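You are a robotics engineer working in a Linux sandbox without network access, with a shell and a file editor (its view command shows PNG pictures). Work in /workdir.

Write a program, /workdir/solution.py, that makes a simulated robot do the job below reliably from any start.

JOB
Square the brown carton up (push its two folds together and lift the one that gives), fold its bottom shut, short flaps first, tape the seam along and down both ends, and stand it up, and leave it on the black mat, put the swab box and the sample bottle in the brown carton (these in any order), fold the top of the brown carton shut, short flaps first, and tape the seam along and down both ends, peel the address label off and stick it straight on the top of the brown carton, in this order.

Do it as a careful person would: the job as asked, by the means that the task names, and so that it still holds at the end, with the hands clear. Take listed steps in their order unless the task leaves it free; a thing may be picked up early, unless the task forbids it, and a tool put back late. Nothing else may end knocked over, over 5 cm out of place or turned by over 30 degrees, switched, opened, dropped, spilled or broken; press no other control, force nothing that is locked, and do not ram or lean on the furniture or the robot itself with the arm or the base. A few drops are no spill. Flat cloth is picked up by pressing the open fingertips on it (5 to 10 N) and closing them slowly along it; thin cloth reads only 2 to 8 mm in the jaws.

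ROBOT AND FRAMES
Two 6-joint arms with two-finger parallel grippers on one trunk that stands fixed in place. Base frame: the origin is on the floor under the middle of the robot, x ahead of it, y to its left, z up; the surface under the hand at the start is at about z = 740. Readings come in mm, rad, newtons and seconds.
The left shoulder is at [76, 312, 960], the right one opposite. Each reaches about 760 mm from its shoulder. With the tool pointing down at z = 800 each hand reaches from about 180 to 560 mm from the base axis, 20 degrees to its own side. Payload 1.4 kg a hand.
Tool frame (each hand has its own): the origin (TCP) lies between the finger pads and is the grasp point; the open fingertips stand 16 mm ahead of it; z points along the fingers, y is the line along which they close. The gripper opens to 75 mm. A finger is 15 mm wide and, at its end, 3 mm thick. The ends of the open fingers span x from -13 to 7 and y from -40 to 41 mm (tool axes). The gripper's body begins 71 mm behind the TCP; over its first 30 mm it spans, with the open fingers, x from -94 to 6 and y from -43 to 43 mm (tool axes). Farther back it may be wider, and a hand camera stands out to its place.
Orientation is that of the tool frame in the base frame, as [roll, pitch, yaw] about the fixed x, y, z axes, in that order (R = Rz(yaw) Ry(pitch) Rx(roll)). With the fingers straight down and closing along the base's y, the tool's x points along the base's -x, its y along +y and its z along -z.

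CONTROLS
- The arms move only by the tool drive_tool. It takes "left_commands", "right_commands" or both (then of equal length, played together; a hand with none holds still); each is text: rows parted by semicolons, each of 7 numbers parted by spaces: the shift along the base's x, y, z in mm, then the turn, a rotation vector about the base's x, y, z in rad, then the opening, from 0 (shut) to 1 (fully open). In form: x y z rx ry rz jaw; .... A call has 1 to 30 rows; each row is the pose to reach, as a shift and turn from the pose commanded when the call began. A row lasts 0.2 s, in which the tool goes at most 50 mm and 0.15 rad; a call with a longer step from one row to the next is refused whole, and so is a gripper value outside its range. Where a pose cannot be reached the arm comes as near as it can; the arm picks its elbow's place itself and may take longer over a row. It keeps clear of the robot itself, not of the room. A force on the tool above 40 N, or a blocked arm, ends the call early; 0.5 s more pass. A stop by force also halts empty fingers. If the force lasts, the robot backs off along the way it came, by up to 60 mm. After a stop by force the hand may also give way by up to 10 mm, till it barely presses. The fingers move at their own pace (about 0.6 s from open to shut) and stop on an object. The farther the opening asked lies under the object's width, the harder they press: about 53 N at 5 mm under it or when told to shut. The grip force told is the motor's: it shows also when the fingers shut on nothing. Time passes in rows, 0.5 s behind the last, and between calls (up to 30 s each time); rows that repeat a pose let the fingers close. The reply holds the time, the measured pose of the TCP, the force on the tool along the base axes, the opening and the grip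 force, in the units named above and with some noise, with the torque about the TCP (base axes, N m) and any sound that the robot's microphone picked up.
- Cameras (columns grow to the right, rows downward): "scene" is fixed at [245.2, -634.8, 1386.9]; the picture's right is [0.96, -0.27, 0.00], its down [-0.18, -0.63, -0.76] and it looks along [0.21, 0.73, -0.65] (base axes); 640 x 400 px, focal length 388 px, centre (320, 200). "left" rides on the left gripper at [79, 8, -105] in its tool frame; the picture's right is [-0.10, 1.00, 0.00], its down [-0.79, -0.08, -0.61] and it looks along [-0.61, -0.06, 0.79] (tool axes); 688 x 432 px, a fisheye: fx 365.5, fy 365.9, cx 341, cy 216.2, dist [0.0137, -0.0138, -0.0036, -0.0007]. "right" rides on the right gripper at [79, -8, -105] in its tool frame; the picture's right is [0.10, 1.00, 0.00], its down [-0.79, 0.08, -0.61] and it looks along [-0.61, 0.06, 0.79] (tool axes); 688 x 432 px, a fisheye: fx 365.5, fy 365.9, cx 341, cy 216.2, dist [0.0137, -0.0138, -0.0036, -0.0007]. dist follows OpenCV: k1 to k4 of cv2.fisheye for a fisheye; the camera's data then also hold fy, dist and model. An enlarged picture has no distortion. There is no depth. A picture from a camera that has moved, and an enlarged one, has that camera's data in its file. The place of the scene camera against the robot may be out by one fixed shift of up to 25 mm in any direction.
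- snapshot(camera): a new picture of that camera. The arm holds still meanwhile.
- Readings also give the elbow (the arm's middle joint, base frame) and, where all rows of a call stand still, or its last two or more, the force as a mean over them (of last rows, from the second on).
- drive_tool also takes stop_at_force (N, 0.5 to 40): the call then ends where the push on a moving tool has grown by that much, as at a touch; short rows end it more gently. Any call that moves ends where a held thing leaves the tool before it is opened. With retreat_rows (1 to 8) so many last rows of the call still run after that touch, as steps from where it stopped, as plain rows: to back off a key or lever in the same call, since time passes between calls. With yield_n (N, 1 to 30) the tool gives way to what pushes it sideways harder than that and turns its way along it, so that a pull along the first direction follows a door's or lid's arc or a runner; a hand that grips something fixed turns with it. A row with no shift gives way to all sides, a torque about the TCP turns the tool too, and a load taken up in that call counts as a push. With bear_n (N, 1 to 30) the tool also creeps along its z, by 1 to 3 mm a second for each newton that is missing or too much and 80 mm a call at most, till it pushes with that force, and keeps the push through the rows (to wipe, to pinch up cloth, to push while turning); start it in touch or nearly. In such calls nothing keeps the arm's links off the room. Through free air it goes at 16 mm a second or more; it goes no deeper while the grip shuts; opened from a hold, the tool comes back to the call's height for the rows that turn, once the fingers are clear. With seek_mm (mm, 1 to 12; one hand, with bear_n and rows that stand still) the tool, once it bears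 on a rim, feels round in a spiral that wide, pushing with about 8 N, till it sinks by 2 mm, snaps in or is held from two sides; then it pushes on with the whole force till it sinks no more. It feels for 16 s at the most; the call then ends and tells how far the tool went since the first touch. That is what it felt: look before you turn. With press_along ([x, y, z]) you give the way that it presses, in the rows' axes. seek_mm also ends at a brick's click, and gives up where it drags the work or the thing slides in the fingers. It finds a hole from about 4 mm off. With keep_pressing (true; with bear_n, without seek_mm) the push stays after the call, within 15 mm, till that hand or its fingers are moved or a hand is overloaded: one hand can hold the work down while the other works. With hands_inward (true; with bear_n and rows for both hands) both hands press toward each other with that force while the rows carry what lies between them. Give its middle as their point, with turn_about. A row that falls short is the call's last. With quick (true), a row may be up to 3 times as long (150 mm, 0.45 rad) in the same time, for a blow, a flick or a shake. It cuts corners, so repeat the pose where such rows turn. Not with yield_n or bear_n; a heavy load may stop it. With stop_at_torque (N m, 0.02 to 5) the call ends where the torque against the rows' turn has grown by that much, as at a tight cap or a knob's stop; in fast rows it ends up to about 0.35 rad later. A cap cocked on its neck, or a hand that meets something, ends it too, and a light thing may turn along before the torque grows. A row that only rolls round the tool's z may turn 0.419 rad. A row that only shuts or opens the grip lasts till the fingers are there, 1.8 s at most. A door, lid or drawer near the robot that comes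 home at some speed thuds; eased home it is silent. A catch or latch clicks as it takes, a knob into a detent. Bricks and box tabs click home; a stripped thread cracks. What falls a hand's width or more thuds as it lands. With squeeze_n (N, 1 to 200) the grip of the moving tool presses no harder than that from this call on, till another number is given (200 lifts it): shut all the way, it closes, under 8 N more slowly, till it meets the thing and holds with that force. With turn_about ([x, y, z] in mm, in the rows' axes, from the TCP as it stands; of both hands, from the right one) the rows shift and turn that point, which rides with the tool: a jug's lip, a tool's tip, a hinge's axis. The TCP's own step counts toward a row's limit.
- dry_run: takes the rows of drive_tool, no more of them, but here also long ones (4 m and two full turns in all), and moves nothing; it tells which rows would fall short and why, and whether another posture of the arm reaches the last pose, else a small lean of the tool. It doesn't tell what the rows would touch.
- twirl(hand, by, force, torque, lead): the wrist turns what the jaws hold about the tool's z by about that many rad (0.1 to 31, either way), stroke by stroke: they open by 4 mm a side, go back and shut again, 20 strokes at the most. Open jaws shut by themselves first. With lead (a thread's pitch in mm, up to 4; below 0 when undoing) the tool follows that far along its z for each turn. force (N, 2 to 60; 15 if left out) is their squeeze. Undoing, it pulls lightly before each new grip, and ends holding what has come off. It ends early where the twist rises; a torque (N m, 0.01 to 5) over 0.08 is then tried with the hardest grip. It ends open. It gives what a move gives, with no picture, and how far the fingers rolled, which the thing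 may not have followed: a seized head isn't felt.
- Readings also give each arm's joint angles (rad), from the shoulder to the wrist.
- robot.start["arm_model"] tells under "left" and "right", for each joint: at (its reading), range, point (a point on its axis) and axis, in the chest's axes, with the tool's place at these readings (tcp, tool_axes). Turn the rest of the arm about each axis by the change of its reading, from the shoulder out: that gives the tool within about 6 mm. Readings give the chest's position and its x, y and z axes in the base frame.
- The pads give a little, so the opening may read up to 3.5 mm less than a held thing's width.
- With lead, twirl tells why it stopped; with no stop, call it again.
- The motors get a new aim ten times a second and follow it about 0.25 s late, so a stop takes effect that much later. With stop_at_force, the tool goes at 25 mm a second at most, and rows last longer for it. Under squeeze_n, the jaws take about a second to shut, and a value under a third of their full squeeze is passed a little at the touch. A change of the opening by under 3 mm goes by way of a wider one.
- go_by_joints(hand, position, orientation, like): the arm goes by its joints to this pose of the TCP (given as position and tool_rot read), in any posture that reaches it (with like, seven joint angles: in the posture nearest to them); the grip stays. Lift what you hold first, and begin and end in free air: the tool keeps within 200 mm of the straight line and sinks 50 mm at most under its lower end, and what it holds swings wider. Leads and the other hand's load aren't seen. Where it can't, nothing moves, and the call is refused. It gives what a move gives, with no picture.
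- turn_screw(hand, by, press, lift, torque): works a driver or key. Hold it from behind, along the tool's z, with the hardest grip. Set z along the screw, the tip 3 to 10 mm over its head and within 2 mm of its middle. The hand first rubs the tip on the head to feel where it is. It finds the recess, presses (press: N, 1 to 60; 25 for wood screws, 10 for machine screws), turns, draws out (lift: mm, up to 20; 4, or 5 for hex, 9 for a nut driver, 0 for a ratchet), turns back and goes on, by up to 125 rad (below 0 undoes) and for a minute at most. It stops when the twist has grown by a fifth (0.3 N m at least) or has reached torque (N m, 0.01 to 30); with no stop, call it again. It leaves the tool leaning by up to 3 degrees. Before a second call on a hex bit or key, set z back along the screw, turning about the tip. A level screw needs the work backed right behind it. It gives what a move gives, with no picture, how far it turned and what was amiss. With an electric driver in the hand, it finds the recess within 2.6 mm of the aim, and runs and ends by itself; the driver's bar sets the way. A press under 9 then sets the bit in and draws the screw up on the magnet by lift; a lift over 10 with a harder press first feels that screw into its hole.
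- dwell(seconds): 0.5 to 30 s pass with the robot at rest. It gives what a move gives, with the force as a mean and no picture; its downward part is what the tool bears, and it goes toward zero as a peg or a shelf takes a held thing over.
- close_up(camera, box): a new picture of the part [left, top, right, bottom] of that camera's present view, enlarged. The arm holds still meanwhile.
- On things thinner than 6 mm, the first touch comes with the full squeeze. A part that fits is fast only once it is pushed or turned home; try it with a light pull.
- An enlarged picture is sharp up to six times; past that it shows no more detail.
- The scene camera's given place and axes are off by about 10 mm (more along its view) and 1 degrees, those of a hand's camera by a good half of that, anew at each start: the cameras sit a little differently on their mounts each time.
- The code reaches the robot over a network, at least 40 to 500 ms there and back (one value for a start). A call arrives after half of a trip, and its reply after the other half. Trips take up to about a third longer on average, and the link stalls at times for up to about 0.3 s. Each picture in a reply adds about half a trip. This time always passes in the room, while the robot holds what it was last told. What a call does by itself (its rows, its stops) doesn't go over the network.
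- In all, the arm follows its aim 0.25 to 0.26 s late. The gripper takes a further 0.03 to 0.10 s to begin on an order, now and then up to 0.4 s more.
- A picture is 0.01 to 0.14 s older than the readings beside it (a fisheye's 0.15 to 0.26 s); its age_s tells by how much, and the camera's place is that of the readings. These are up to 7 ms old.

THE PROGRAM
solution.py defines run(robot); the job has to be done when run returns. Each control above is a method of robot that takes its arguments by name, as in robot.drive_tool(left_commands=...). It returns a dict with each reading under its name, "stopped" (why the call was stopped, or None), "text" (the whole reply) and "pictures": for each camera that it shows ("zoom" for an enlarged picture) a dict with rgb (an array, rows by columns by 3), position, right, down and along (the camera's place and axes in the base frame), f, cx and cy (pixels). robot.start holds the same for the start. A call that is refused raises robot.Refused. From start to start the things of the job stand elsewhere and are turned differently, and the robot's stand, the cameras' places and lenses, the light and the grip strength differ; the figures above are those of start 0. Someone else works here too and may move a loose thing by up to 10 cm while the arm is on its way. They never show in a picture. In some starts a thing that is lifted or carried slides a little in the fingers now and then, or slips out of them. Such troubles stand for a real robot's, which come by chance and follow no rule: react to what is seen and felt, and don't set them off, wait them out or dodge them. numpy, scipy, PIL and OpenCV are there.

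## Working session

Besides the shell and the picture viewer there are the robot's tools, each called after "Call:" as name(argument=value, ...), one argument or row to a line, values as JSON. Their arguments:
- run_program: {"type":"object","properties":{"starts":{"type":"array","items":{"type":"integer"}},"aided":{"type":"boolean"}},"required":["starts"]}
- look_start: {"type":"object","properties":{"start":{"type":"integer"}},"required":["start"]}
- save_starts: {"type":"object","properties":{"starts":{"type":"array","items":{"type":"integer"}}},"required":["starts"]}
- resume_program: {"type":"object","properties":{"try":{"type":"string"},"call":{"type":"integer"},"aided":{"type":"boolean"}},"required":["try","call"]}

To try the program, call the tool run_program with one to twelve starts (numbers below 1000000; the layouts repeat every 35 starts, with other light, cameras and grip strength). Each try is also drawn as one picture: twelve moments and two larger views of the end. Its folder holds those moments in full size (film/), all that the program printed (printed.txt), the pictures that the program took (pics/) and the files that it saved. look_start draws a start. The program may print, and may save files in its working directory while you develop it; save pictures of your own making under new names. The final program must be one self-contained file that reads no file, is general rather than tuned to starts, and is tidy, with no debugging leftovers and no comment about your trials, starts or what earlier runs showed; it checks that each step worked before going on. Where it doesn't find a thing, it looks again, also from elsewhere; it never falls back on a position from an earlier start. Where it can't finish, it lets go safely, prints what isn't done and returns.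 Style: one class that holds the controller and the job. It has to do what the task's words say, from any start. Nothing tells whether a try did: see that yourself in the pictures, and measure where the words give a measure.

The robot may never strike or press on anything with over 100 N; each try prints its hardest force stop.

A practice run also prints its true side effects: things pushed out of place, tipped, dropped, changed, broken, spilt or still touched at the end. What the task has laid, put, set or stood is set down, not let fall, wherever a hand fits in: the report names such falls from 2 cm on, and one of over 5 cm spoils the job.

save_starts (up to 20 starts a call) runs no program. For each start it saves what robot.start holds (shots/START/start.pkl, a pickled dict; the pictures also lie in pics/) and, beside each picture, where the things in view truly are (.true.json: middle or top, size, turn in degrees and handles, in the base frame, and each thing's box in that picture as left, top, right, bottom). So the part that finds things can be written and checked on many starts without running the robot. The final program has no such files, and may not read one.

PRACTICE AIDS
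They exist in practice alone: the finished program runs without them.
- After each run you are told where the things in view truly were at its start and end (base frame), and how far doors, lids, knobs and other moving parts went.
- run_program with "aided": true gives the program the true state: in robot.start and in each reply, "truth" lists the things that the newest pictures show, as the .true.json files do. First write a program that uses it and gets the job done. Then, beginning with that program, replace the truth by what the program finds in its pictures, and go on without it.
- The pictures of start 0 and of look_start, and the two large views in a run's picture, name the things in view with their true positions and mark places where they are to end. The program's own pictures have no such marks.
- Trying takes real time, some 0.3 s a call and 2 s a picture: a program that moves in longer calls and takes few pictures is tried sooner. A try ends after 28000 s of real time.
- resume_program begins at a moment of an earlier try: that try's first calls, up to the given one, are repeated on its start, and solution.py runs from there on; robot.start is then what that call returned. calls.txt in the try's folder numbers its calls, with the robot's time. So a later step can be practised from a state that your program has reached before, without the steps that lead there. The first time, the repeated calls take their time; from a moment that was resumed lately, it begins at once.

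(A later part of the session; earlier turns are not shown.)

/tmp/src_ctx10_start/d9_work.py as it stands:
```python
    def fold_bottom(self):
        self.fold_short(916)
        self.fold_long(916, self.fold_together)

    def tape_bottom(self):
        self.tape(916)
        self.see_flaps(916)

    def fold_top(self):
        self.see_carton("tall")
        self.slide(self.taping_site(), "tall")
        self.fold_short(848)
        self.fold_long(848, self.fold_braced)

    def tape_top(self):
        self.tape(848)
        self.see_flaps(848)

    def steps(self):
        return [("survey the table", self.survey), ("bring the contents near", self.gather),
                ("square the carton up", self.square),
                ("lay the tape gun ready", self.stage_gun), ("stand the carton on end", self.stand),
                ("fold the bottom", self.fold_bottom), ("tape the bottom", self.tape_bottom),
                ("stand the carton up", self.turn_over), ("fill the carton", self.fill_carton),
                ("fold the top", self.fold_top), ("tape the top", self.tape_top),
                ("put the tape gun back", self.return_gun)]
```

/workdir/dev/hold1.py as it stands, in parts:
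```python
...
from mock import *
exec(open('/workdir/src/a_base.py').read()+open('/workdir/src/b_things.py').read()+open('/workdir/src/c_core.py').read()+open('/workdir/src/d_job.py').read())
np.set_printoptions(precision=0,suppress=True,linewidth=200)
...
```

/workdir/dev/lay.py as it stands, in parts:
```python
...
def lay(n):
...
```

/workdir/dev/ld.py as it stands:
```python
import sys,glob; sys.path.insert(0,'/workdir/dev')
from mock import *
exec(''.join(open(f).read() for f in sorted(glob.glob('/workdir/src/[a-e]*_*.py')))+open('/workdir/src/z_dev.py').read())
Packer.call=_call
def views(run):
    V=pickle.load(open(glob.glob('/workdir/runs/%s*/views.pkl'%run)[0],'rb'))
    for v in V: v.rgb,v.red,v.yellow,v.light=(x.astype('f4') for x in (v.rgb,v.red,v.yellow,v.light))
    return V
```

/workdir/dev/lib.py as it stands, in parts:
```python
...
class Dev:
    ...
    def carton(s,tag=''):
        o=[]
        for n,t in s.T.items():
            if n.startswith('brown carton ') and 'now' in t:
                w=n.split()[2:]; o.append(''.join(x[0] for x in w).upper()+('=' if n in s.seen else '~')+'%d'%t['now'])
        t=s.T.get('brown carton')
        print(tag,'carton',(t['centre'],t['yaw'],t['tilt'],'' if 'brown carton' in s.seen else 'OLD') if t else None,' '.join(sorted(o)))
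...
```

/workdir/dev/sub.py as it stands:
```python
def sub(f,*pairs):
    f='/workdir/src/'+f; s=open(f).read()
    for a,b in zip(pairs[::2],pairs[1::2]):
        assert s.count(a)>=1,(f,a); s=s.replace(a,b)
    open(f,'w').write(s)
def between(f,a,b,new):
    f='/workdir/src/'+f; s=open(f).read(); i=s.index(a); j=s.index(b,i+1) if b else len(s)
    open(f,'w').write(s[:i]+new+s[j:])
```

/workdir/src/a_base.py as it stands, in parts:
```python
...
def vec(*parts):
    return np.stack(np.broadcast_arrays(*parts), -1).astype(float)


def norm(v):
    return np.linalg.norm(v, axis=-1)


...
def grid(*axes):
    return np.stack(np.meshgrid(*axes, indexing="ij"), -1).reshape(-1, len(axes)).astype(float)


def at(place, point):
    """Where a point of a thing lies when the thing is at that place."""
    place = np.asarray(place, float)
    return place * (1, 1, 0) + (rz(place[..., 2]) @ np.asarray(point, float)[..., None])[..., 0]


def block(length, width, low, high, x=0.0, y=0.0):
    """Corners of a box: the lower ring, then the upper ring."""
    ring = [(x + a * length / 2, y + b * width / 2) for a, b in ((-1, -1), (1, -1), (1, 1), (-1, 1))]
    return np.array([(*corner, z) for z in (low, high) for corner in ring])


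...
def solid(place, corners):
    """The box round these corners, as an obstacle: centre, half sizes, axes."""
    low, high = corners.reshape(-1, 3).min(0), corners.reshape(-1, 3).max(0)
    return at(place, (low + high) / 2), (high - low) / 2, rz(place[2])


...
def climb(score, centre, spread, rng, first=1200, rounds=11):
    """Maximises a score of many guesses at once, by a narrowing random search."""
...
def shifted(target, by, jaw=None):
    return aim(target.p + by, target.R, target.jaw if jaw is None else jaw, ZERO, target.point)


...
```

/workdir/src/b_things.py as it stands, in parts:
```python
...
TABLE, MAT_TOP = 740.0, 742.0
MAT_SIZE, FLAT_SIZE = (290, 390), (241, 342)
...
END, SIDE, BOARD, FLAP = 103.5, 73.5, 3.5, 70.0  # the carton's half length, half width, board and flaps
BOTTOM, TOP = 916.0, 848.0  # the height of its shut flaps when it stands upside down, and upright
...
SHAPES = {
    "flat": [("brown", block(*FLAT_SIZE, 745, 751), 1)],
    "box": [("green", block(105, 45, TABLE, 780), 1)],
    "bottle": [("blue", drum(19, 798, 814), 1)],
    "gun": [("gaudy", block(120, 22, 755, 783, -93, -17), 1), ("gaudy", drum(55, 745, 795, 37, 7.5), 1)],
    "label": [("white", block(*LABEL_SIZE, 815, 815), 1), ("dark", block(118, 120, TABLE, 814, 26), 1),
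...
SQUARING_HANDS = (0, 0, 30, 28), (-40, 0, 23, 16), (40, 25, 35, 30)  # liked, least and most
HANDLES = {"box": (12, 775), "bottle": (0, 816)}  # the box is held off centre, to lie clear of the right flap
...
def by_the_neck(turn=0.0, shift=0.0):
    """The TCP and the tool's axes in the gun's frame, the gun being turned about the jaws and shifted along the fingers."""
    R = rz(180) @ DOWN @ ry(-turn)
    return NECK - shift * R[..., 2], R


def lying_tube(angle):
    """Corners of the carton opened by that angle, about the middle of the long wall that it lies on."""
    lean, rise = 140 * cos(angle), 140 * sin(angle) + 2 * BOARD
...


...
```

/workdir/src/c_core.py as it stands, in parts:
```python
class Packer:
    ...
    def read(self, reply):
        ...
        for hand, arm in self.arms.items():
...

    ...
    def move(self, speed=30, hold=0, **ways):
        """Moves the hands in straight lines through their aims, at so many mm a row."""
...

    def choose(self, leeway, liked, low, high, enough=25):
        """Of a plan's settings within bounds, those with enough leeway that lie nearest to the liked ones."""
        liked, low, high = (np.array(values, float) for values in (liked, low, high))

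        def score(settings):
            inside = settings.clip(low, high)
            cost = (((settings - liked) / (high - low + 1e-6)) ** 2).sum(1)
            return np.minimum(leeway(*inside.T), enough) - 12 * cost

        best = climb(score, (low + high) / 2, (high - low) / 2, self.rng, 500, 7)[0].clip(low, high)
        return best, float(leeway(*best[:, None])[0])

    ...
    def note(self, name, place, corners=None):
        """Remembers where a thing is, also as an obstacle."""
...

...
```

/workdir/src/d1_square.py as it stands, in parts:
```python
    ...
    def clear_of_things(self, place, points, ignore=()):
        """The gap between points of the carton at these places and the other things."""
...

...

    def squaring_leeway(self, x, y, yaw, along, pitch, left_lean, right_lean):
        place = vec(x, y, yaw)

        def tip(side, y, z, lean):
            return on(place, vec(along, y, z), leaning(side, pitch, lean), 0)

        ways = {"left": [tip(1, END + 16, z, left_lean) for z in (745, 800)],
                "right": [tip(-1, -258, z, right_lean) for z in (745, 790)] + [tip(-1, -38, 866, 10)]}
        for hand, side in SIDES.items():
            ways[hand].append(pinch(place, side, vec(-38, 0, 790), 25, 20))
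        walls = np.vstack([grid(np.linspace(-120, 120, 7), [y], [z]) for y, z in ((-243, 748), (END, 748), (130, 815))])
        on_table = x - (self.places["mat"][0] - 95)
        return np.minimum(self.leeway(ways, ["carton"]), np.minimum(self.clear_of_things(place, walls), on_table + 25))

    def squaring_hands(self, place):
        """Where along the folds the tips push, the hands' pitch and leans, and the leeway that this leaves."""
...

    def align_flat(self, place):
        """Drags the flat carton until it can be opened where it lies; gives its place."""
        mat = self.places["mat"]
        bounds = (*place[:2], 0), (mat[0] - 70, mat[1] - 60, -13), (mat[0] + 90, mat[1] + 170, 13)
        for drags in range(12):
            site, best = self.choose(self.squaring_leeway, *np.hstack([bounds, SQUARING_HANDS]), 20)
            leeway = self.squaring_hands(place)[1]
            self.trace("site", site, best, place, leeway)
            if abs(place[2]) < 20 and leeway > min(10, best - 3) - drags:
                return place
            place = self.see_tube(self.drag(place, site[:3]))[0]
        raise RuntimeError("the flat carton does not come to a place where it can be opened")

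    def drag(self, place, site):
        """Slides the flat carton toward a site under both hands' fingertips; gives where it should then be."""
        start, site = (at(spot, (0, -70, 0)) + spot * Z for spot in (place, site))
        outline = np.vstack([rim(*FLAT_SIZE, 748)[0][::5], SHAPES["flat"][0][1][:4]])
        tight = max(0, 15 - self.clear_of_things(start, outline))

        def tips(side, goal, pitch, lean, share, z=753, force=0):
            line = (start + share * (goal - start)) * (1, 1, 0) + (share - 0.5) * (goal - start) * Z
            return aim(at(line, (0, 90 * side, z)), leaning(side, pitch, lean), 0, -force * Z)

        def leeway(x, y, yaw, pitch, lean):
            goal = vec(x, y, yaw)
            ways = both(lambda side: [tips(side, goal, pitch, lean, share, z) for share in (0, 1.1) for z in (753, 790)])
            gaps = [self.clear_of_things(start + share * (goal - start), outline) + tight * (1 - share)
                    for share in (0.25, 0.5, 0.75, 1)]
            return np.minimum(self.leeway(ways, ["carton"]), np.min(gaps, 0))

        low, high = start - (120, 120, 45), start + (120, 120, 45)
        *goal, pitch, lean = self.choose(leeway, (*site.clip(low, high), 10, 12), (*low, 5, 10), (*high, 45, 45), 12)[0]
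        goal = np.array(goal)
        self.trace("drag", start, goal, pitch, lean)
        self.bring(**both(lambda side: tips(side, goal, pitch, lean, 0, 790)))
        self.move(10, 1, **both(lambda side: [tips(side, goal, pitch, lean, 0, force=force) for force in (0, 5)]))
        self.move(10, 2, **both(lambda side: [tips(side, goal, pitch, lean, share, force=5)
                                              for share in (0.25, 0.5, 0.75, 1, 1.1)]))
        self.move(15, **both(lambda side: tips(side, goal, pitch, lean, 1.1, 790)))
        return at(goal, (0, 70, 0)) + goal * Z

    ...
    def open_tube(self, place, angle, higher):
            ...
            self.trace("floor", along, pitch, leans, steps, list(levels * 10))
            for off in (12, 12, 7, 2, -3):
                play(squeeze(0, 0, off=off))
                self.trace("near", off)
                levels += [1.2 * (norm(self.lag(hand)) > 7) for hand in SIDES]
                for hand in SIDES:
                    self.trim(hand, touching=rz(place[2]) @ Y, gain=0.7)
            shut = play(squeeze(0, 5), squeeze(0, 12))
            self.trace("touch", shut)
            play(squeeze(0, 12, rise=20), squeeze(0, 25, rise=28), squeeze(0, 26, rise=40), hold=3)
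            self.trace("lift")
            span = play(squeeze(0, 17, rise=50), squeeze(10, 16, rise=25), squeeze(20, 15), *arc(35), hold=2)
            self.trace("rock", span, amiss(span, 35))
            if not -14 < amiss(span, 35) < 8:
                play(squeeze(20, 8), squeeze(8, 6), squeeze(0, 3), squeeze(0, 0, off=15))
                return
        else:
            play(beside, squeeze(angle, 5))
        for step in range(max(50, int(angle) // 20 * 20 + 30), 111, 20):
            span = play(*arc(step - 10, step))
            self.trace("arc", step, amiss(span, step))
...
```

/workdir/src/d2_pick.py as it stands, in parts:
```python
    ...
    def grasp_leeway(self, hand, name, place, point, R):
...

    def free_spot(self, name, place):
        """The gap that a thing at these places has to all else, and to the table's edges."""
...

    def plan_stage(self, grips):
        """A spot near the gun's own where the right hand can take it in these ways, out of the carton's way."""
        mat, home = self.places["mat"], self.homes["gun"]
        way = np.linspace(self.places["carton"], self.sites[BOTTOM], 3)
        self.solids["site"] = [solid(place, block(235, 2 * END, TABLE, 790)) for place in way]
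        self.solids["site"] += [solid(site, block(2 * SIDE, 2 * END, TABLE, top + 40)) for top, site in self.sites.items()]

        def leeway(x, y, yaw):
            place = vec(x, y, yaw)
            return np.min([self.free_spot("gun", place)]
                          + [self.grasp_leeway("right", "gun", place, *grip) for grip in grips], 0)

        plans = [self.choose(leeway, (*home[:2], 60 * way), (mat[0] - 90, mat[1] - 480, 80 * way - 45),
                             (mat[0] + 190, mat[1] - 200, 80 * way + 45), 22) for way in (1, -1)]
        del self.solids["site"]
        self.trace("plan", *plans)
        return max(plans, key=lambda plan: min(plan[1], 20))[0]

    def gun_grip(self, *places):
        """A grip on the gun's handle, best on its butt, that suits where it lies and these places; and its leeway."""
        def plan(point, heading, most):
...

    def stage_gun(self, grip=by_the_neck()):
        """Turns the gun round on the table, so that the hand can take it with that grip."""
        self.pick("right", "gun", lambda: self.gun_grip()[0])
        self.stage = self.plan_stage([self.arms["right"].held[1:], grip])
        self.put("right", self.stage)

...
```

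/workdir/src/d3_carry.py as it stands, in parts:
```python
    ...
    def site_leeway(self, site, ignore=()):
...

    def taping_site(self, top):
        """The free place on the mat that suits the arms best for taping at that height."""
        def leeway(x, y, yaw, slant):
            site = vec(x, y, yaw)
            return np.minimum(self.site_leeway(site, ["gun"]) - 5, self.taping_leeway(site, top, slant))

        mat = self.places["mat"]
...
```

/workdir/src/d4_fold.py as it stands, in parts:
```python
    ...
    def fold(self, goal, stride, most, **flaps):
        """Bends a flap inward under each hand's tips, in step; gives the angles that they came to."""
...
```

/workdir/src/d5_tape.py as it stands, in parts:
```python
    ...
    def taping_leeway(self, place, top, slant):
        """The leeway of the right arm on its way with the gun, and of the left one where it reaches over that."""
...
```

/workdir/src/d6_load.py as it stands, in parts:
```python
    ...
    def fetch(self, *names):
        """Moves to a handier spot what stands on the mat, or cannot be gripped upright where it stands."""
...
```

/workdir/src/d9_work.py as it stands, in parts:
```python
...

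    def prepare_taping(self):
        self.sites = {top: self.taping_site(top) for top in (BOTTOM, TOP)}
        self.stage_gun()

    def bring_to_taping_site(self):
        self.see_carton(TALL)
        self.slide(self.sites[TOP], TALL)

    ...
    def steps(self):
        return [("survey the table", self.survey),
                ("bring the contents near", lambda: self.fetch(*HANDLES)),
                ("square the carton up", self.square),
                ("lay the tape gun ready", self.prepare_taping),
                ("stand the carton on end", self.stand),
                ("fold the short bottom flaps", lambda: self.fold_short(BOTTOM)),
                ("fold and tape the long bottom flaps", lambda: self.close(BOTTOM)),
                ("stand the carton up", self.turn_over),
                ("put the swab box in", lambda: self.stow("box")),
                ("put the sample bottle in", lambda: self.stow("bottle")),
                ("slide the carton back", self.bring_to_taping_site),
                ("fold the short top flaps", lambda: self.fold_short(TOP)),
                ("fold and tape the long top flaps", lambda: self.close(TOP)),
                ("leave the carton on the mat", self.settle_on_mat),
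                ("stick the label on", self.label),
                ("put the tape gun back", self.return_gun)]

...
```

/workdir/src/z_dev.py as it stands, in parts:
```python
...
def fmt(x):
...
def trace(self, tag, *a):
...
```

```bash
cd /workdir; cat > /tmp/e5.py <<'EOF'
exec(open('/workdir/dev/sub.py').read())
sub('d1_square.py', 'left_lean, right_lean):\n', 'left_lean, right_lean, ignore=()):\n',
'''        on_table = x - (self.places["mat"][0] - 95)
        return np.minimum(self.leeway(ways, ["carton"]), np.minimum(self.clear_of_things(place, walls), on_table + 25))
''', '''        fold = at(place, vec(along, END, 0)) - self.places["mat"]
        off_the_step = np.abs(MAT_SIZE[1] / 2 - fold[..., 1] - 12) - 4  # the left tip would catch on the mat's edge
        return np.min([self.leeway(ways, ["carton", *ignore]), self.clear_of_things(place, walls, ignore),
                       x - self.places["mat"][0] + 120, off_the_step], 0)

    def squaring_site(self, near, ignore=()):
        """The nearest place where the flat carton can be opened, and the leeway there."""
        mat = self.places["mat"]
        bounds = (*near[:2], 0), (mat[0] - 70, mat[1] - 60, -13), (mat[0] + 90, mat[1] + 170, 13)
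        settings, leeway = self.choose(lambda *settings: self.squaring_leeway(*settings, ignore),
                                       *np.hstack([bounds, SQUARING_HANDS]), 20)
        return settings[:3], leeway
''', '''        mat = self.places["mat"]
        bounds = (*place[:2], 0), (mat[0] - 70, mat[1] - 60, -13), (mat[0] + 90, mat[1] + 170, 13)
        for drags in range(12):
            site, best = self.choose(self.squaring_leeway, *np.hstack([bounds, SQUARING_HANDS]), 20)
''', '''        for drags in range(12):
            site, best = self.squaring_site(place)
''', 'min(10, best - 3) - drags:', 'min(10, best - 3) - drags / 2:', 'self.drag(place, site[:3])', 'self.drag(place, site)',
'''        self.trace("drag", start, goal, pitch, lean)
''', '''        past = 1 + 9 / max(12, norm((goal - start) * (1, 1, 1.5)))  # the soft arms trail their aim
        self.trace("drag", start, goal, pitch, lean)
''', '(0.25, 0.5, 0.75, 1, 1.1)]))', '(0.25, 0.5, 0.75, 1, past)]))', 'tips(side, goal, pitch, lean, 1.1, 790)))', 'tips(side, goal, pitch, lean, past, 790)))',
'''            self.trace("touch", shut)
''', '''            self.trace("touch", shut)
            if abs(shut - 338) > 20:
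                self.move(12, **{hand: shifted(target, 45 * Z) for hand, target in beside.items()})
                return
''')
between('d2_pick.py', '    def plan_stage(', '        def leeway(x, y, yaw):', '''    def plan_stage(self, grips, reserved):
        """A spot near the gun's own where the right hand can take it in these ways, out of the carton's way."""
        mat, home = self.places["mat"], self.homes["gun"]
        self.solids["reserved"] = [solid(site, block(2 * SIDE, 2 * END, TABLE, top + 40))
                                   for top, site in self.sites.items()] + list(reserved)

''')
sub('d2_pick.py', 'del self.solids["site"]', 'del self.solids["reserved"]', 'def stage_gun(self, grip=by_the_neck()):', 'def stage_gun(self, grip=by_the_neck(), reserved=()):',
'.held[1:], grip])', '.held[1:], grip], reserved)')
between('d9_work.py', '    def prepare_taping', '    def bring_to_taping_site', '''    def prepare(self):
        """Chooses where the carton will be opened and taped, and lays the gun ready, clear of its way there."""
        self.sites = {top: self.taping_site(top) for top in (BOTTOM, TOP)}
        flat = self.places["carton"]
        opened = self.squaring_site(flat, ["gun"])[0]
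        self.stage_gun(reserved=self.way_of_carton(flat, opened))

    def way_of_carton(self, flat, opened):
        """Solids that cover the flat carton as it is dragged, the right hand as it opens it, and the tube as it is stood."""
        dragged = np.linspace(*(at(place, -70 * Y) + place * Z for place in (flat, opened)), 4)
        return ([solid(place, block(*FLAT_SIZE, TABLE, 751)) for place in dragged]
                + [solid(opened, block(130, 100, TABLE, 790, -20, -290))]
                + [solid(place, block(235, 2 * END, TABLE, 790)) for place in np.linspace(opened, self.sites[BOTTOM], 3)])

''')
sub('d9_work.py', '''                ("square the carton up", self.square),
                ("lay the tape gun ready", self.prepare_taping),
''', '''                ("lay the tape gun ready", self.prepare),
                ("square the carton up", self.square),
''')
EOF
python3 /tmp/e5.py; ./res - >/dev/null; cat > /tmp/t14.py <<'EOF'
exec(open('/workdir/dev/lay.py').read().split("if __name__")[0])
import sys
from multiprocessing import Pool
def one(n):
    P=lay(n); o=[]; P.trace=lambda *a:o.append(a)
    P.note("carton", P.places["flat"], SHAPES["flat"][0][1]); flat=P.places["carton"] = at(P.places["flat"], 70 * Y) + P.places["flat"] * Z
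    P.sites = {top: P.taping_site(top) for top in (BOTTOM, TOP)}
    before=P.squaring_site(flat); opened,l0=P.squaring_site(flat,['gun'])
    grip,g=P.gun_grip(); P.solids.pop('gun'); o.clear()
    st=P.plan_stage([grip,by_the_neck()],P.way_of_carton(flat,opened)); pl=o[-1][1:]
    P.note('gun',st); after=P.squaring_site(flat)
    return ' '.join([str(n),fmt(P.places['mat'][:2]),'flat',fmt(flat),'was %.0f'%before[1],'site',fmt(opened),'%.0f'%l0,'grip %.0f'%g,'stage',fmt(st),fmt([p[1] for p in pl]),'then',fmt(after),'here %.0f'%P.squaring_hands(flat)[1]])
with Pool(6) as p: print(*p.map(one,range(35)),sep='\n')
EOF
nproc; time OMP_NUM_THREADS=1 OPENBLAS_NUM_THREADS=1 python3 /tmp/t14.py
```

```text
2
0 (435 -50) flat (382 -87 -4) was 21 site (389 -89 -1.0) 35 grip 23 stage (597 -369 -73) (5 19) then ((394 -96 0.5) 30) here 19
1 (435 -50) flat (370 -5 0.0) was 19 site (377 -22 -0.3) 21 grip 38 stage (598 -367 -69) (15 21) then ((391 -49 -1.1) 26) here 19
2 (485 0.0) flat (480 70 0.0) was 15 site (470 11 -5) 21 grip 46 stage (591 -335 -62) (-12 1.0) then ((424 -32 -8) 20) here 5
3 (385 0.0) flat (380 70 0.0) was 15 site (387 18 -0.0) 23 grip 38 stage (509 -329 82) (13 2.0) then ((379 51 0.3) 21) here 6
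4 (435 -50) flat (435 -67 58) was 19 site (431 -84 -0.7) 40 grip 48 stage (540 -347 -68) (-12 -0.5) then ((402 -67 -10) 20) here -272
5 (435 -50) flat (456 -28 26) was 9 site (464 -53 -2.6) 22 grip 46 stage (555 -392 75) (1.8 1.0) then ((393 -51 -5) 20) here -8
6 (335 0.0) flat (321 80 6) was 8 site (374 16 -0.4) 22 grip 18 stage (517 -352 49) (15 1.6) then ((376 33 -0.2) 20) here -15
7 (385 0.0) flat (402 -6 -1.0) was 20 site (397 -24 -1.3) 35 grip 23 stage (564 -352 50) (13 1.0) then ((410 -13 -2.6) 20) here 15
8 (435 0.0) flat (430 70 0.0) was 21 site (419 25 0.5) 21 grip 38 stage (553 -325 86) (16 6) then ((394 50 -1.2) 23) here 6
9 (435 -50) flat (437 -39 -1.0) was 17 site (438 -48 -0.7) 22 grip 43 stage (553 -387 78) (5 1.0) then ((401 -30 2.1) 19) here 1
10 (485 0.0) flat (456 59 21) was 20 site (455 6 -0.2) 23 grip 46 stage (594 -335 -62) (-12 1.0) then ((416 -11 -8) 20) here 14
11 (485 -50) flat (509 -41 -28) was 21 site (481 -61 -1.2) 29 grip 38 stage (594 -388 -77) (-12 0.8) then ((443 -79 -7) 20) here 14
12 (485 -100) flat (498 -83 12) was 10 site (501 -110 -1.6) 26 grip 38 stage (583 -374 -70) (-12 -0.5) then ((439 -138 -9) 20) here -8
13 (435 -50) flat (445 -35 9) was 20 site (433 -50 -1.7) 27 grip 38 stage (556 -388 77) (5 1.0) then ((385 -46 -3) 21) here 1
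14 (385 -50) flat (407 -12 33) was 19 site (396 -51 2.3) 32 grip 31 stage (567 -402 49) (15 1.0) then ((399 -43 0.1) 23) here -15
15 (485 0.0) flat (427 -36 9) was 20 site (426 -48 0.4) 29 grip 24 stage (606 -338 -59) (-12 1.0) then ((415 -45 -3) 21) here -8
16 (535 -150) flat (540 -203 -26) was 12 site (489 -190 -1.6) 22 grip 5 stage (596 -423 -66) (-12 -12) then ((465 -210 -10) 20) here -145
17 (435 0.0) flat (426 51 11) was 20 site (420 15 -0.3) 20 grip 38 stage (558 -328 81) (14 4) then ((416 47 -1.0) 21) here 14
18 (335 -50) flat (357 -27 -9) was 3 site (373 -43 0.4) 21 grip 21 stage (525 -406 45) (15 1.0) then ((376 -52 -1.5) 21) here -15
19 (485 -100) flat (485 -61 12) was 21 site (484 -97 -0.7) 20 grip 38 stage (572 -361 -70) (-12 -0.5) then ((429 -116 -10) 20) here -8
20 (435 -50) flat (428 -27 22) was 22 site (433 -74 -0.2) 23 grip 29 stage (570 -381 -71) (-4 1.0) then ((401 -69 -6) 21) here -2
21 (435 50) flat (430 120 0.0) was 19 site (415 38 -2.1) 20 grip 46 stage (569 -288 82) (4 -2.5) then ((392 70 3.0) 20) here 5
22 (385 0.0) flat (380 70 0.0) was 11 site (379 1.9 0.1) 20 grip 38 stage (566 -352 50) (13 1.0) then ((395 4 0.2) 20) here -6
23 (435 -50) flat (471 9 25) was 20 site (452 -48 -1.7) 22 grip 32 stage (555 -389 77) (4 1.0) then ((397 -47 -6) 20) here -8
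24 (385 50) flat (399 90 -8) was 20 site (406 39 -1.0) 26 grip 28 stage (550 -303 53) (7 -9) then ((401 47 -6) 22) here 11
25 (485 -150) flat (453 -125 11) was 24 site (448 -136 -1.2) 21 grip 38 stage (565 -454 35) (0.1 -0.5) then ((415 -182 -7) 20) here 14
26 (335 -50) flat (343 -55 116) was 2 site (379 -62 -1.5) 24 grip 18 stage (525 -406 45) (15 1.0) then ((372 -61 0.2) 21) here -664
27 (435 -50) flat (474 -26 11) was 21 site (453 -61 3) 20 grip 42 stage (587 -379 -74) (-7 1.0) then ((427 -67 -6) 20) here 3
28 (435 50) flat (430 120 0.0) was 21 site (412 89 0.5) 21 grip 38 stage (559 -278 82) (14 -2.5) then ((408 104 -1.7) 21) here 6
29 (385 -50) flat (396 10 -17) was 14 site (387 -28 4) 23 grip 38 stage (567 -402 49) (15 1.0) then ((394 -58 -3.0) 29) here -2
30 (435 -50) flat (461 -11 -14) was 21 site (449 -56 0.1) 20 grip 38 stage (555 -390 75) (2.6 1.0) then ((421 -22 -1.4) 20) here 8
31 (335 50) flat (325 64 1.0) was 5 site (373 32 -0.6) 21 grip 30 stage (504 -303 52) (9 -9) then ((372 85 0.3) 20) here -15
32 (485 0.0) flat (480 70 0.0) was 15 site (459 11 -0.4) 20 grip 46 stage (599 -333 -61) (-12 1.0) then ((425 -12 -8) 20) here -0
33 (485 -100) flat (480 -30 0.0) was 22 site (464 -50 0.8) 20 grip 38 stage (599 -431 -71) (2.9 6) then ((421 -103 -5) 21) here 6
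34 (485 50) flat (480 120 0.0) was 22 site (459 62 -4) 20 grip 30 stage (572 -272 82) (-2.6 -5) then ((428 58 -12) 20) here 6
real	1m37.987s
user	3m11.481s
sys	0m1.576s
```

```bash
cd /workdir; cat > /tmp/e6.py <<'EOF'
exec(open('/workdir/dev/sub.py').read())
between('d9_work.py', '    def prepare(self', '    def bring_to_taping_site', '''    def make_room(self):
        """Brings the contents near, and lays the gun aside if it hinders the hand that will open the carton."""
        self.fetch(*HANDLES)
        flat = self.places["carton"]
        if self.squaring_site(flat)[1] < 9:
            site = self.squaring_site(flat, ["gun"])[0]
            way = np.linspace(*(at(place, -70 * Y) + place * Z for place in (flat, site)), 4)
            self.stage_gun(reserved=[solid(place, block(*FLAT_SIZE, TABLE, 751)) for place in way]
                           + [solid(site, block(130, 100, TABLE, 790, -20, -290))])

    def prepare_taping(self):
        """Chooses where the carton will be taped, and lays the gun ready, clear of its way there."""
        self.sites = {top: self.taping_site(top) for top in (BOTTOM, TOP)}
        way = np.linspace(self.places["carton"], self.sites[BOTTOM], 3)
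        self.stage_gun(reserved=[solid(place, block(235, 2 * END, TABLE, 790)) for place in way])

''')
sub('d9_work.py', '''                ("lay the tape gun ready", self.prepare),
                ("square the carton up", self.square),
''', '''                ("square the carton up", self.square),
                ("lay the tape gun ready", self.prepare_taping),
''', '("bring the contents near", lambda: self.fetch(*HANDLES))', '("make room", self.make_room)')
EOF
python3 /tmp/e6.py; ./res - >/dev/null; cat > /tmp/t14.py <<'EOF'
exec(open('/workdir/dev/lay.py').read().split("if __name__")[0])
import sys
from multiprocessing import Pool
def one(n):
    P=lay(n); o=[]; P.trace=lambda *a:o.append(a); res=[str(n),fmt(P.places['mat'][:2])]
    P.note("carton", P.places["flat"], SHAPES["flat"][0][1]); flat=P.places["carton"] = at(P.places["flat"], 70 * Y) + P.places["flat"] * Z
    def stage(reserved):
        grip,g=P.gun_grip(); P.solids.pop('gun'); o.clear()
        st=P.plan_stage([grip,by_the_neck()],reserved); P.note('gun',st); res.extend(['grip %.0f'%g,'stage',fmt(st),fmt([p[1] for p in o[-1][1:]])])
    P.stage_gun=stage; P.fetch=lambda *a:None
    P.make_room(); site,l=P.squaring_site(flat); res+=['open',fmt(site),'%.0f'%l]
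    P.note('carton',site,lying_tube(90)); P.prepare_taping()
    res+=[fmt(s) for s in P.sites.values()]+['back %.0f'%P.gun_grip(P.homes['gun'])[1]]
    return ' '.join(res)
with Pool(2) as p: print(*p.map(one,(5,6,12,16,18,21,22,24,26,31,34,2)),sep='\n')
EOF
time OMP_NUM_THREADS=1 OPENBLAS_NUM_THREADS=1 python3 /tmp/t14.py
```

```text
5 (435 -50) open (376 -27 3) 9 grip 46 stage (487 -300 57) (22 22) (460 -76 6) (459 -75 6) back 46
6 (335 0.0) grip 18 stage (517 -352 49) (15 -0.5) open (388 6 -5) 20 grip 45 stage (248 -257 116) (22 15) (423 -78 4) (423 -74 6) back 18
12 (485 -100) grip 38 stage (582 -358 -70) (-12 -0.5) open (439 -126 -9) 20 grip 3 stage (484 -357 50) (22 20) (460 -99 7) (461 -99 6) back 38
16 (535 -150) grip 5 stage (565 -363 78) (-12 -12) open (467 -187 0.2) 8 grip 5 stage (558 -408 50) (22 11) (476 -77 6) (475 -77 6) back 25
18 (335 -50) grip 21 stage (523 -405 46) (15 -0.5) open (385 -56 -5) 20 grip 46 stage (344 -303 54) (23 21) (423 -75 4) (423 -75 6) back 21
21 (435 50) open (368 86 -0.1) 17 grip 46 stage (560 -278 82) (14 7) (456 -59 7) (460 -60 7) back 23
22 (385 0.0) open (390 28 -7) 12 grip 38 stage (295 -231 -70) (14 22) (459 -75 6) (460 -76 6) back 22
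24 (385 50) open (376 52 1.6) 20 grip 28 stage (550 -303 53) (7 7) (451 -59 7) (456 -62 7) back 28
26 (335 -50) grip 18 stage (525 -408 44) (14 -0.5) open (385 -58 -4) 23 grip 44 stage (345 -304 52) (23 18) (423 -75 4) (423 -75 6) back 18
31 (335 50) grip 30 stage (525 -309 51) (4 -0.5) open (381 40 -3) 20 grip 43 stage (246 -212 119) (22 11) (423 -62 4) (423 -57 6) back 30
34 (485 50) open (415 64 -1.8) 20 grip 30 stage (571 -260 85) (4 -0.1) (459 -56 8) (458 -60 8) back 7
2 (485 0.0) open (440 44 -7) 17 grip 46 stage (584 -336 -59) (4 5) (460 -75 6) (460 -75 6) back 46
real	0m33.471s
user	1m1.753s
sys	0m0.562s
```

```bash
cd /workdir; for d in runs/100_* runs/099_*; do echo -n "${d##*/} "; grep -E "plan \(\(" $d/log.txt | head -1; done; cat > /tmp/t15.py <<'EOF'
exec(open('/workdir/dev/lay.py').read().split("if __name__")[0])
for n in (34,2,24):
    P=lay(n); mat=P.places['mat']
    P.note("carton", vec(430,mat[1]+30,0), lying_tube(90))
    P.sites = {top: P.taping_site(top) for top in (BOTTOM, TOP)}
    grip,g=P.gun_grip(); P.solids.pop('gun')
    way = np.linspace(P.places["carton"], P.sites[BOTTOM], 3)
    P.solids['res']=[solid(place, block(235, 2 * END, TABLE, 790)) for place in way]+[solid(site, block(2 * SIDE, 2 * END, TABLE, top + 40)) for top, site in P.sites.items()]
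    G=grid(np.arange(mat[0]-130,mat[0]+200,12),np.arange(mat[1]-480,mat[1]-190,12),np.arange(-180,180,10))
    f=P.free_spot('gun',G); G=G[f>5]; f=f[f>5]
    a=P.grasp_leeway('right','gun',G,*grip); b=P.grasp_leeway('right','gun',G,*by_the_neck()); m=np.minimum(f,np.minimum(a,b))
    print(n,fmt(mat),fmt(P.homes['gun']),fmt(P.sites[BOTTOM]))
    for yaw in np.arange(-180,180,10):
        k=np.flatnonzero(G[:,2]==yaw)
        if len(k) and m[k].max()>3: j=k[m[k].argmax()]; print('  ',fmt(G[j]),fmt([f[j],a[j],b[j]]),end='')
    print()
EOF
python3 /tmp/t15.py
```

```text
100_start47 92 plan ((551 -345 58) 22) ((440 -386 -117) 22)
100_start51 97 plan ((452 -441 35) 21) ((501 -477 -120) -22)
100_start52 68 plan ((563 -298 83) 16) ((359 -250 -40) 18)
100_start53 68 plan ((353 -307 54) 22) ((429 -373 -68) 23)
100_start56 83 plan ((535 -288 81) 13) ((374 -224 -37) 11)
100_start59 135 plan ((504 -278 81) 13) ((450 -277 -49) 13)
100_start61 164 plan ((370 -303 54) 22) ((424 -364 -64) 23)
100_start63 61 plan ((550 -289 81) 15) ((374 -225 -38) 12)
100_start65 90 plan ((480 -306 56) 22) ((560 -373 -71) 22)
100_start66 270 plan ((234 -207 117) 23) ((384 -272 -47) 16)
100_start67 100_start69 95 plan ((568 -261 84) 9) ((383 -218 -38) 10)
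099_start24 98 plan ((504 -275 82) 15) ((354 -210 -35) 18)
099_start25 176 plan ((521 -398 57) 22) ((546 -416 -112) 23)
099_start26 125 plan ((367 -301 55) 22) ((431 -368 -65) 22)
099_start27 101 plan ((467 -300 56) 22) ((543 -367 -67) 21)
099_start28 120 plan ((549 -286 83) 20) ((364 -222 -38) 16)
099_start29 109 plan ((335 -305 51) 22) ((518 -366 -65) 22)
099_start30 92 plan ((484 -307 55) 22) ((527 -374 -70) 22)
099_start31 160 plan ((233 -211 120) 22) ((383 -269 -46) 16)
099_start32 93 plan ((565 -273 59) 13) ((580 -348 -62) 12)
099_start33 60 plan ((500 -356 54) 22) ((578 -373 -70) 22)
099_start34 126 plan ((566 -251 84) 9) ((609 -285 -54) 4)
099_start6 87 plan ((517 -343 51) 13) ((416 -323 -55) 11)
34 (485 50 0.0) (523 -268 6) (458 -60 7)

2 (485 0.0 0.0) (514 -296 10) (460 -75 6)
   (367 -252 -50) (7 10 10)   (367 -240 -40) (7 6 12)   (379 -288 50) (9 29 9)
24 (385 50 0.0) (495 -274 3.0) (458 -59 7)
   (267 -250 -90) (7 15 34)   (291 -190 -80) (10 14 27)   (279 -190 -70) (13 24 7)   (279 -202 100) (11 30 33)   (279 -202 110) (19 26 35)   (291 -214 120) (21 22 30)   (279 -202 130) (19 13 27)   (267 -190 140) (7 3 12)
```

```bash
cd /workdir; cat > /tmp/e7.py <<'EOF'
exec(open('/workdir/dev/sub.py').read())
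sub('d3_carry.py','''            return np.minimum(self.site_leeway(site, ["gun"]) - 5, self.taping_leeway(site, top, slant))
''','''            overhang = mat[1] - 92 - y
            return np.min([self.site_leeway(site, ["gun"]) - 5, self.taping_leeway(site, top, slant), 20 - overhang / 2], 0)
''')
sub('c_core.py','''        best = climb(score, (low + high) / 2, (high - low) / 2, self.rng, 500, 7)[0].clip(low, high)
''','''        effort = (1500, 10) if len(liked) > 5 else (500, 7)
        best = climb(score, (low + high) / 2, (high - low) / 2, self.rng, *effort)[0].clip(low, high)
''')
sub('d2_pick.py','''        """A spot near the gun's own where the right hand can take it in these ways, out of the carton's way."""
        mat, home = self.places["mat"], self.homes["gun"]
''','''        """A spot near the gun's own, out of the carton's way, that suits these grips; and their leeway."""
        mat, home = self.places["mat"], self.homes.get("gun", self.places["gun"])
''','''        return max(plans, key=lambda plan: min(plan[1], 20))[0]
''','''        return max(plans, key=lambda plan: min(plan[1], 20))
''','def stage_gun(self, grip=by_the_neck(), reserved=()):','def stage_gun(self, *grips, reserved=()):',
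'take it with that grip','take it with these grips','.held[1:], grip], reserved)','.held[1:], *grips], reserved)[0]',
'                self.stage_gun()\n','                self.stage_gun(by_the_neck())\n')
sub('d9_work.py','''        if self.squaring_site(flat)[1] < 9:''','''        if self.squaring_site(flat)[1] < 13:''',
'''            self.stage_gun(reserved=[solid(place, block(*FLAT_SIZE, TABLE, 751)) for place in way]
                           + [solid(site, block(130, 100, TABLE, 790, -20, -290))])
''','''            reserved = [solid(place, block(*FLAT_SIZE, TABLE, 751)) for place in way]
            reserved.append(solid(site, block(130, 100, TABLE, 790, -20, -290)))
            if self.plan_stage([self.gun_grip()[0]], reserved)[1] > 7:
                self.stage_gun(reserved=reserved)
''','self.stage_gun(reserved=[solid(place, block(235','self.stage_gun(by_the_neck(), reserved=[solid(place, block(235')
s=open('/tmp/t14.py').read()
s=s.replace('def stage(reserved)','def stage(*grips,reserved)').replace('[grip,by_the_neck()],reserved)','[grip,*grips],reserved)[0]')
open('/tmp/t14.py','w').write(s)
EOF
python3 /tmp/e7.py; ./res - >/dev/null; time OMP_NUM_THREADS=1 OPENBLAS_NUM_THREADS=1 python3 /tmp/t14.py
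```

```text
5 (435 -50) open (419 -5 -9) 9 grip 46 stage (473 -300 56) (22 22) (460 -74 6) (460 -76 6) back 46
6 (335 0.0) grip 18 stage (518 -353 48) (15 11) open (371 16 -0.2) 20 grip 45 stage (245 -244 120) (22 13) (422 -85 3) (422 -75 6) back 18
12 (485 -100) open (433 -88 -1.0) 10 grip 38 stage (516 -353 53) (22 22) (462 -98 7) (461 -99 7) back 38
16 (535 -150) open (547 -107 -10) 12 grip 30 stage (557 -403 53) (22 22) (475 -77 6) (475 -78 6) back 25
18 (335 -50) grip 21 stage (517 -402 48) (15 1.0) open (376 -43 -1.3) 22 grip 45 stage (354 -304 53) (22 22) (423 -80 4) (423 -75 6) back 21
21 (435 50) open (396 102 -4) 20 grip 46 stage (560 -272 85) (20 13) (460 -41 9) (467 -42 10) back 20
22 (385 0.0) open (387 28 -8) 11 grip 38 stage (295 -231 -69) (15 22) (459 -74 6) (460 -75 6) back 22
24 (385 50) open (394 54 1.1) 20 grip 28 stage (507 -281 80) (11 10) (468 -42 10) (459 -41 10) back 18
26 (335 -50) grip 18 stage (477 -321 -70) (-12 -0.5) open (372 -46 3) 7 grip 15 stage (360 -305 52) (22 22) (423 -80 4) (423 -75 6) back 18
31 (335 50) grip 30 stage (525 -307 45) (16 1.0) open (377 36 -1.8) 20 grip 45 stage (245 -212 120) (22 14) (423 -49 5) (423 -42 5) back 30
34 (485 50) open (427 64 -1.7) 20 grip 30 stage (395 -218 -38) (2.3 8) (472 -42 11) (455 -38 11) back 30
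2 (485 0.0) open (443 45 -6) 18 grip 46 stage (395 -292 50) (10 6) (460 -74 6) (460 -75 6) back 25
real	0m44.210s
user	1m22.580s
sys	0m0.908s
```

```bash
cd /workdir; cat > /tmp/e8.py <<'EOF'
exec(open('/workdir/dev/sub.py').read())
sub('c_core.py','''        effort = (1500, 10) if len(liked) > 5 else (500, 7)
''','', 'self.rng, *effort)[0]','self.rng, *((1800, 10) if thorough else (500, 7)))[0]','enough=25):','enough=25, thorough=False):',
'''        best = climb(score, (low + high) / 2, (high - low) / 2, self.rng, *((1800, 10) if thorough else (500, 7)))[0].clip(low, high)
''','''        effort = (1800, 10) if thorough else (500, 7)
        best = climb(score, (low + high) / 2, (high - low) / 2, self.rng, *effort)[0].clip(low, high)
''')
sub('d1_square.py','SQUARING_HANDS]), 20)','SQUARING_HANDS]), 20, True)')
sub('d2_pick.py','''(mat[0] - 90, mat[1] - 480, 80 * way - 45),
                             (mat[0] + 190, mat[1] - 200, 80 * way + 45), 22)''','''(mat[0] - 90, mat[1] - 480, 65 * way - 65),
                             (mat[0] + 190, mat[1] - 200, 65 * way + 65), 22, True)''')
EOF
python3 /tmp/e8.py; ./res - >/dev/null; time OMP_NUM_THREADS=1 OPENBLAS_NUM_THREADS=1 python3 /tmp/t14.py
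```

```text
5 (435 -50) grip 46 stage (596 -382 13) (11 1.0) open (449 -46 -0.0) 20 grip 15 stage (485 -299 57) (22 22) (460 -76 6) (460 -75 6) back 46
6 (335 0.0) grip 18 stage (513 -343 6) (22 22) open (372 17 -0.3) 20 grip 33 stage (245 -250 119) (22 16) (423 -77 4) (423 -76 6) back 18
12 (485 -100) open (415 -112 -13) 15 grip 38 stage (520 -355 52) (22 16) (465 -98 7) (461 -99 6) back 38
16 (535 -150) open (465 -169 -13) 14 grip 30 stage (529 -413 46) (22 15) (475 -77 6) (475 -79 6) back 30
18 (335 -50) grip 21 stage (525 -406 45) (16 16) open (381 -54 -2.8) 22 grip 46 stage (362 -309 49) (22 18) (423 -79 4) (423 -76 5) back 21
21 (435 50) open (402 98 -3) 20 grip 46 stage (559 -275 83) (17 13) (468 -41 10) (456 -41 11) back 22
22 (385 0.0) open (388 29 -9) 11 grip 38 stage (348 -249 -43) (15 21) (460 -75 6) (460 -74 6) back 31
24 (385 50) open (389 55 2.5) 20 grip 28 stage (365 -216 -36) (11 13) (460 -42 10) (464 -42 11) back 28
26 (335 -50) grip 18 stage (525 -406 45) (16 15) open (375 -68 -0.8) 21 grip 46 stage (364 -308 50) (22 18) (423 -79 4) (423 -76 5) back 18
31 (335 50) grip 30 stage (525 -307 45) (16 15) open (380 34 -2.2) 21 grip 45 stage (264 -221 125) (22 15) (423 -48 5) (420 -46 5) back 23
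34 (485 50) open (467 82 -9) 20 grip 30 stage (395 -219 -38) (7 7) (464 -41 10) (461 -39 11) back 30
2 (485 0.0) open (445 45 -6) 18 grip 46 stage (412 -288 52) (9 5) (461 -75 6) (459 -75 6) back 28
real	1m7.990s
user	2m3.851s
sys	0m1.198s
```

```bash
cd /workdir; cp -r src backup/src_1955; ./res -
```

```text
2422 solution.py
```

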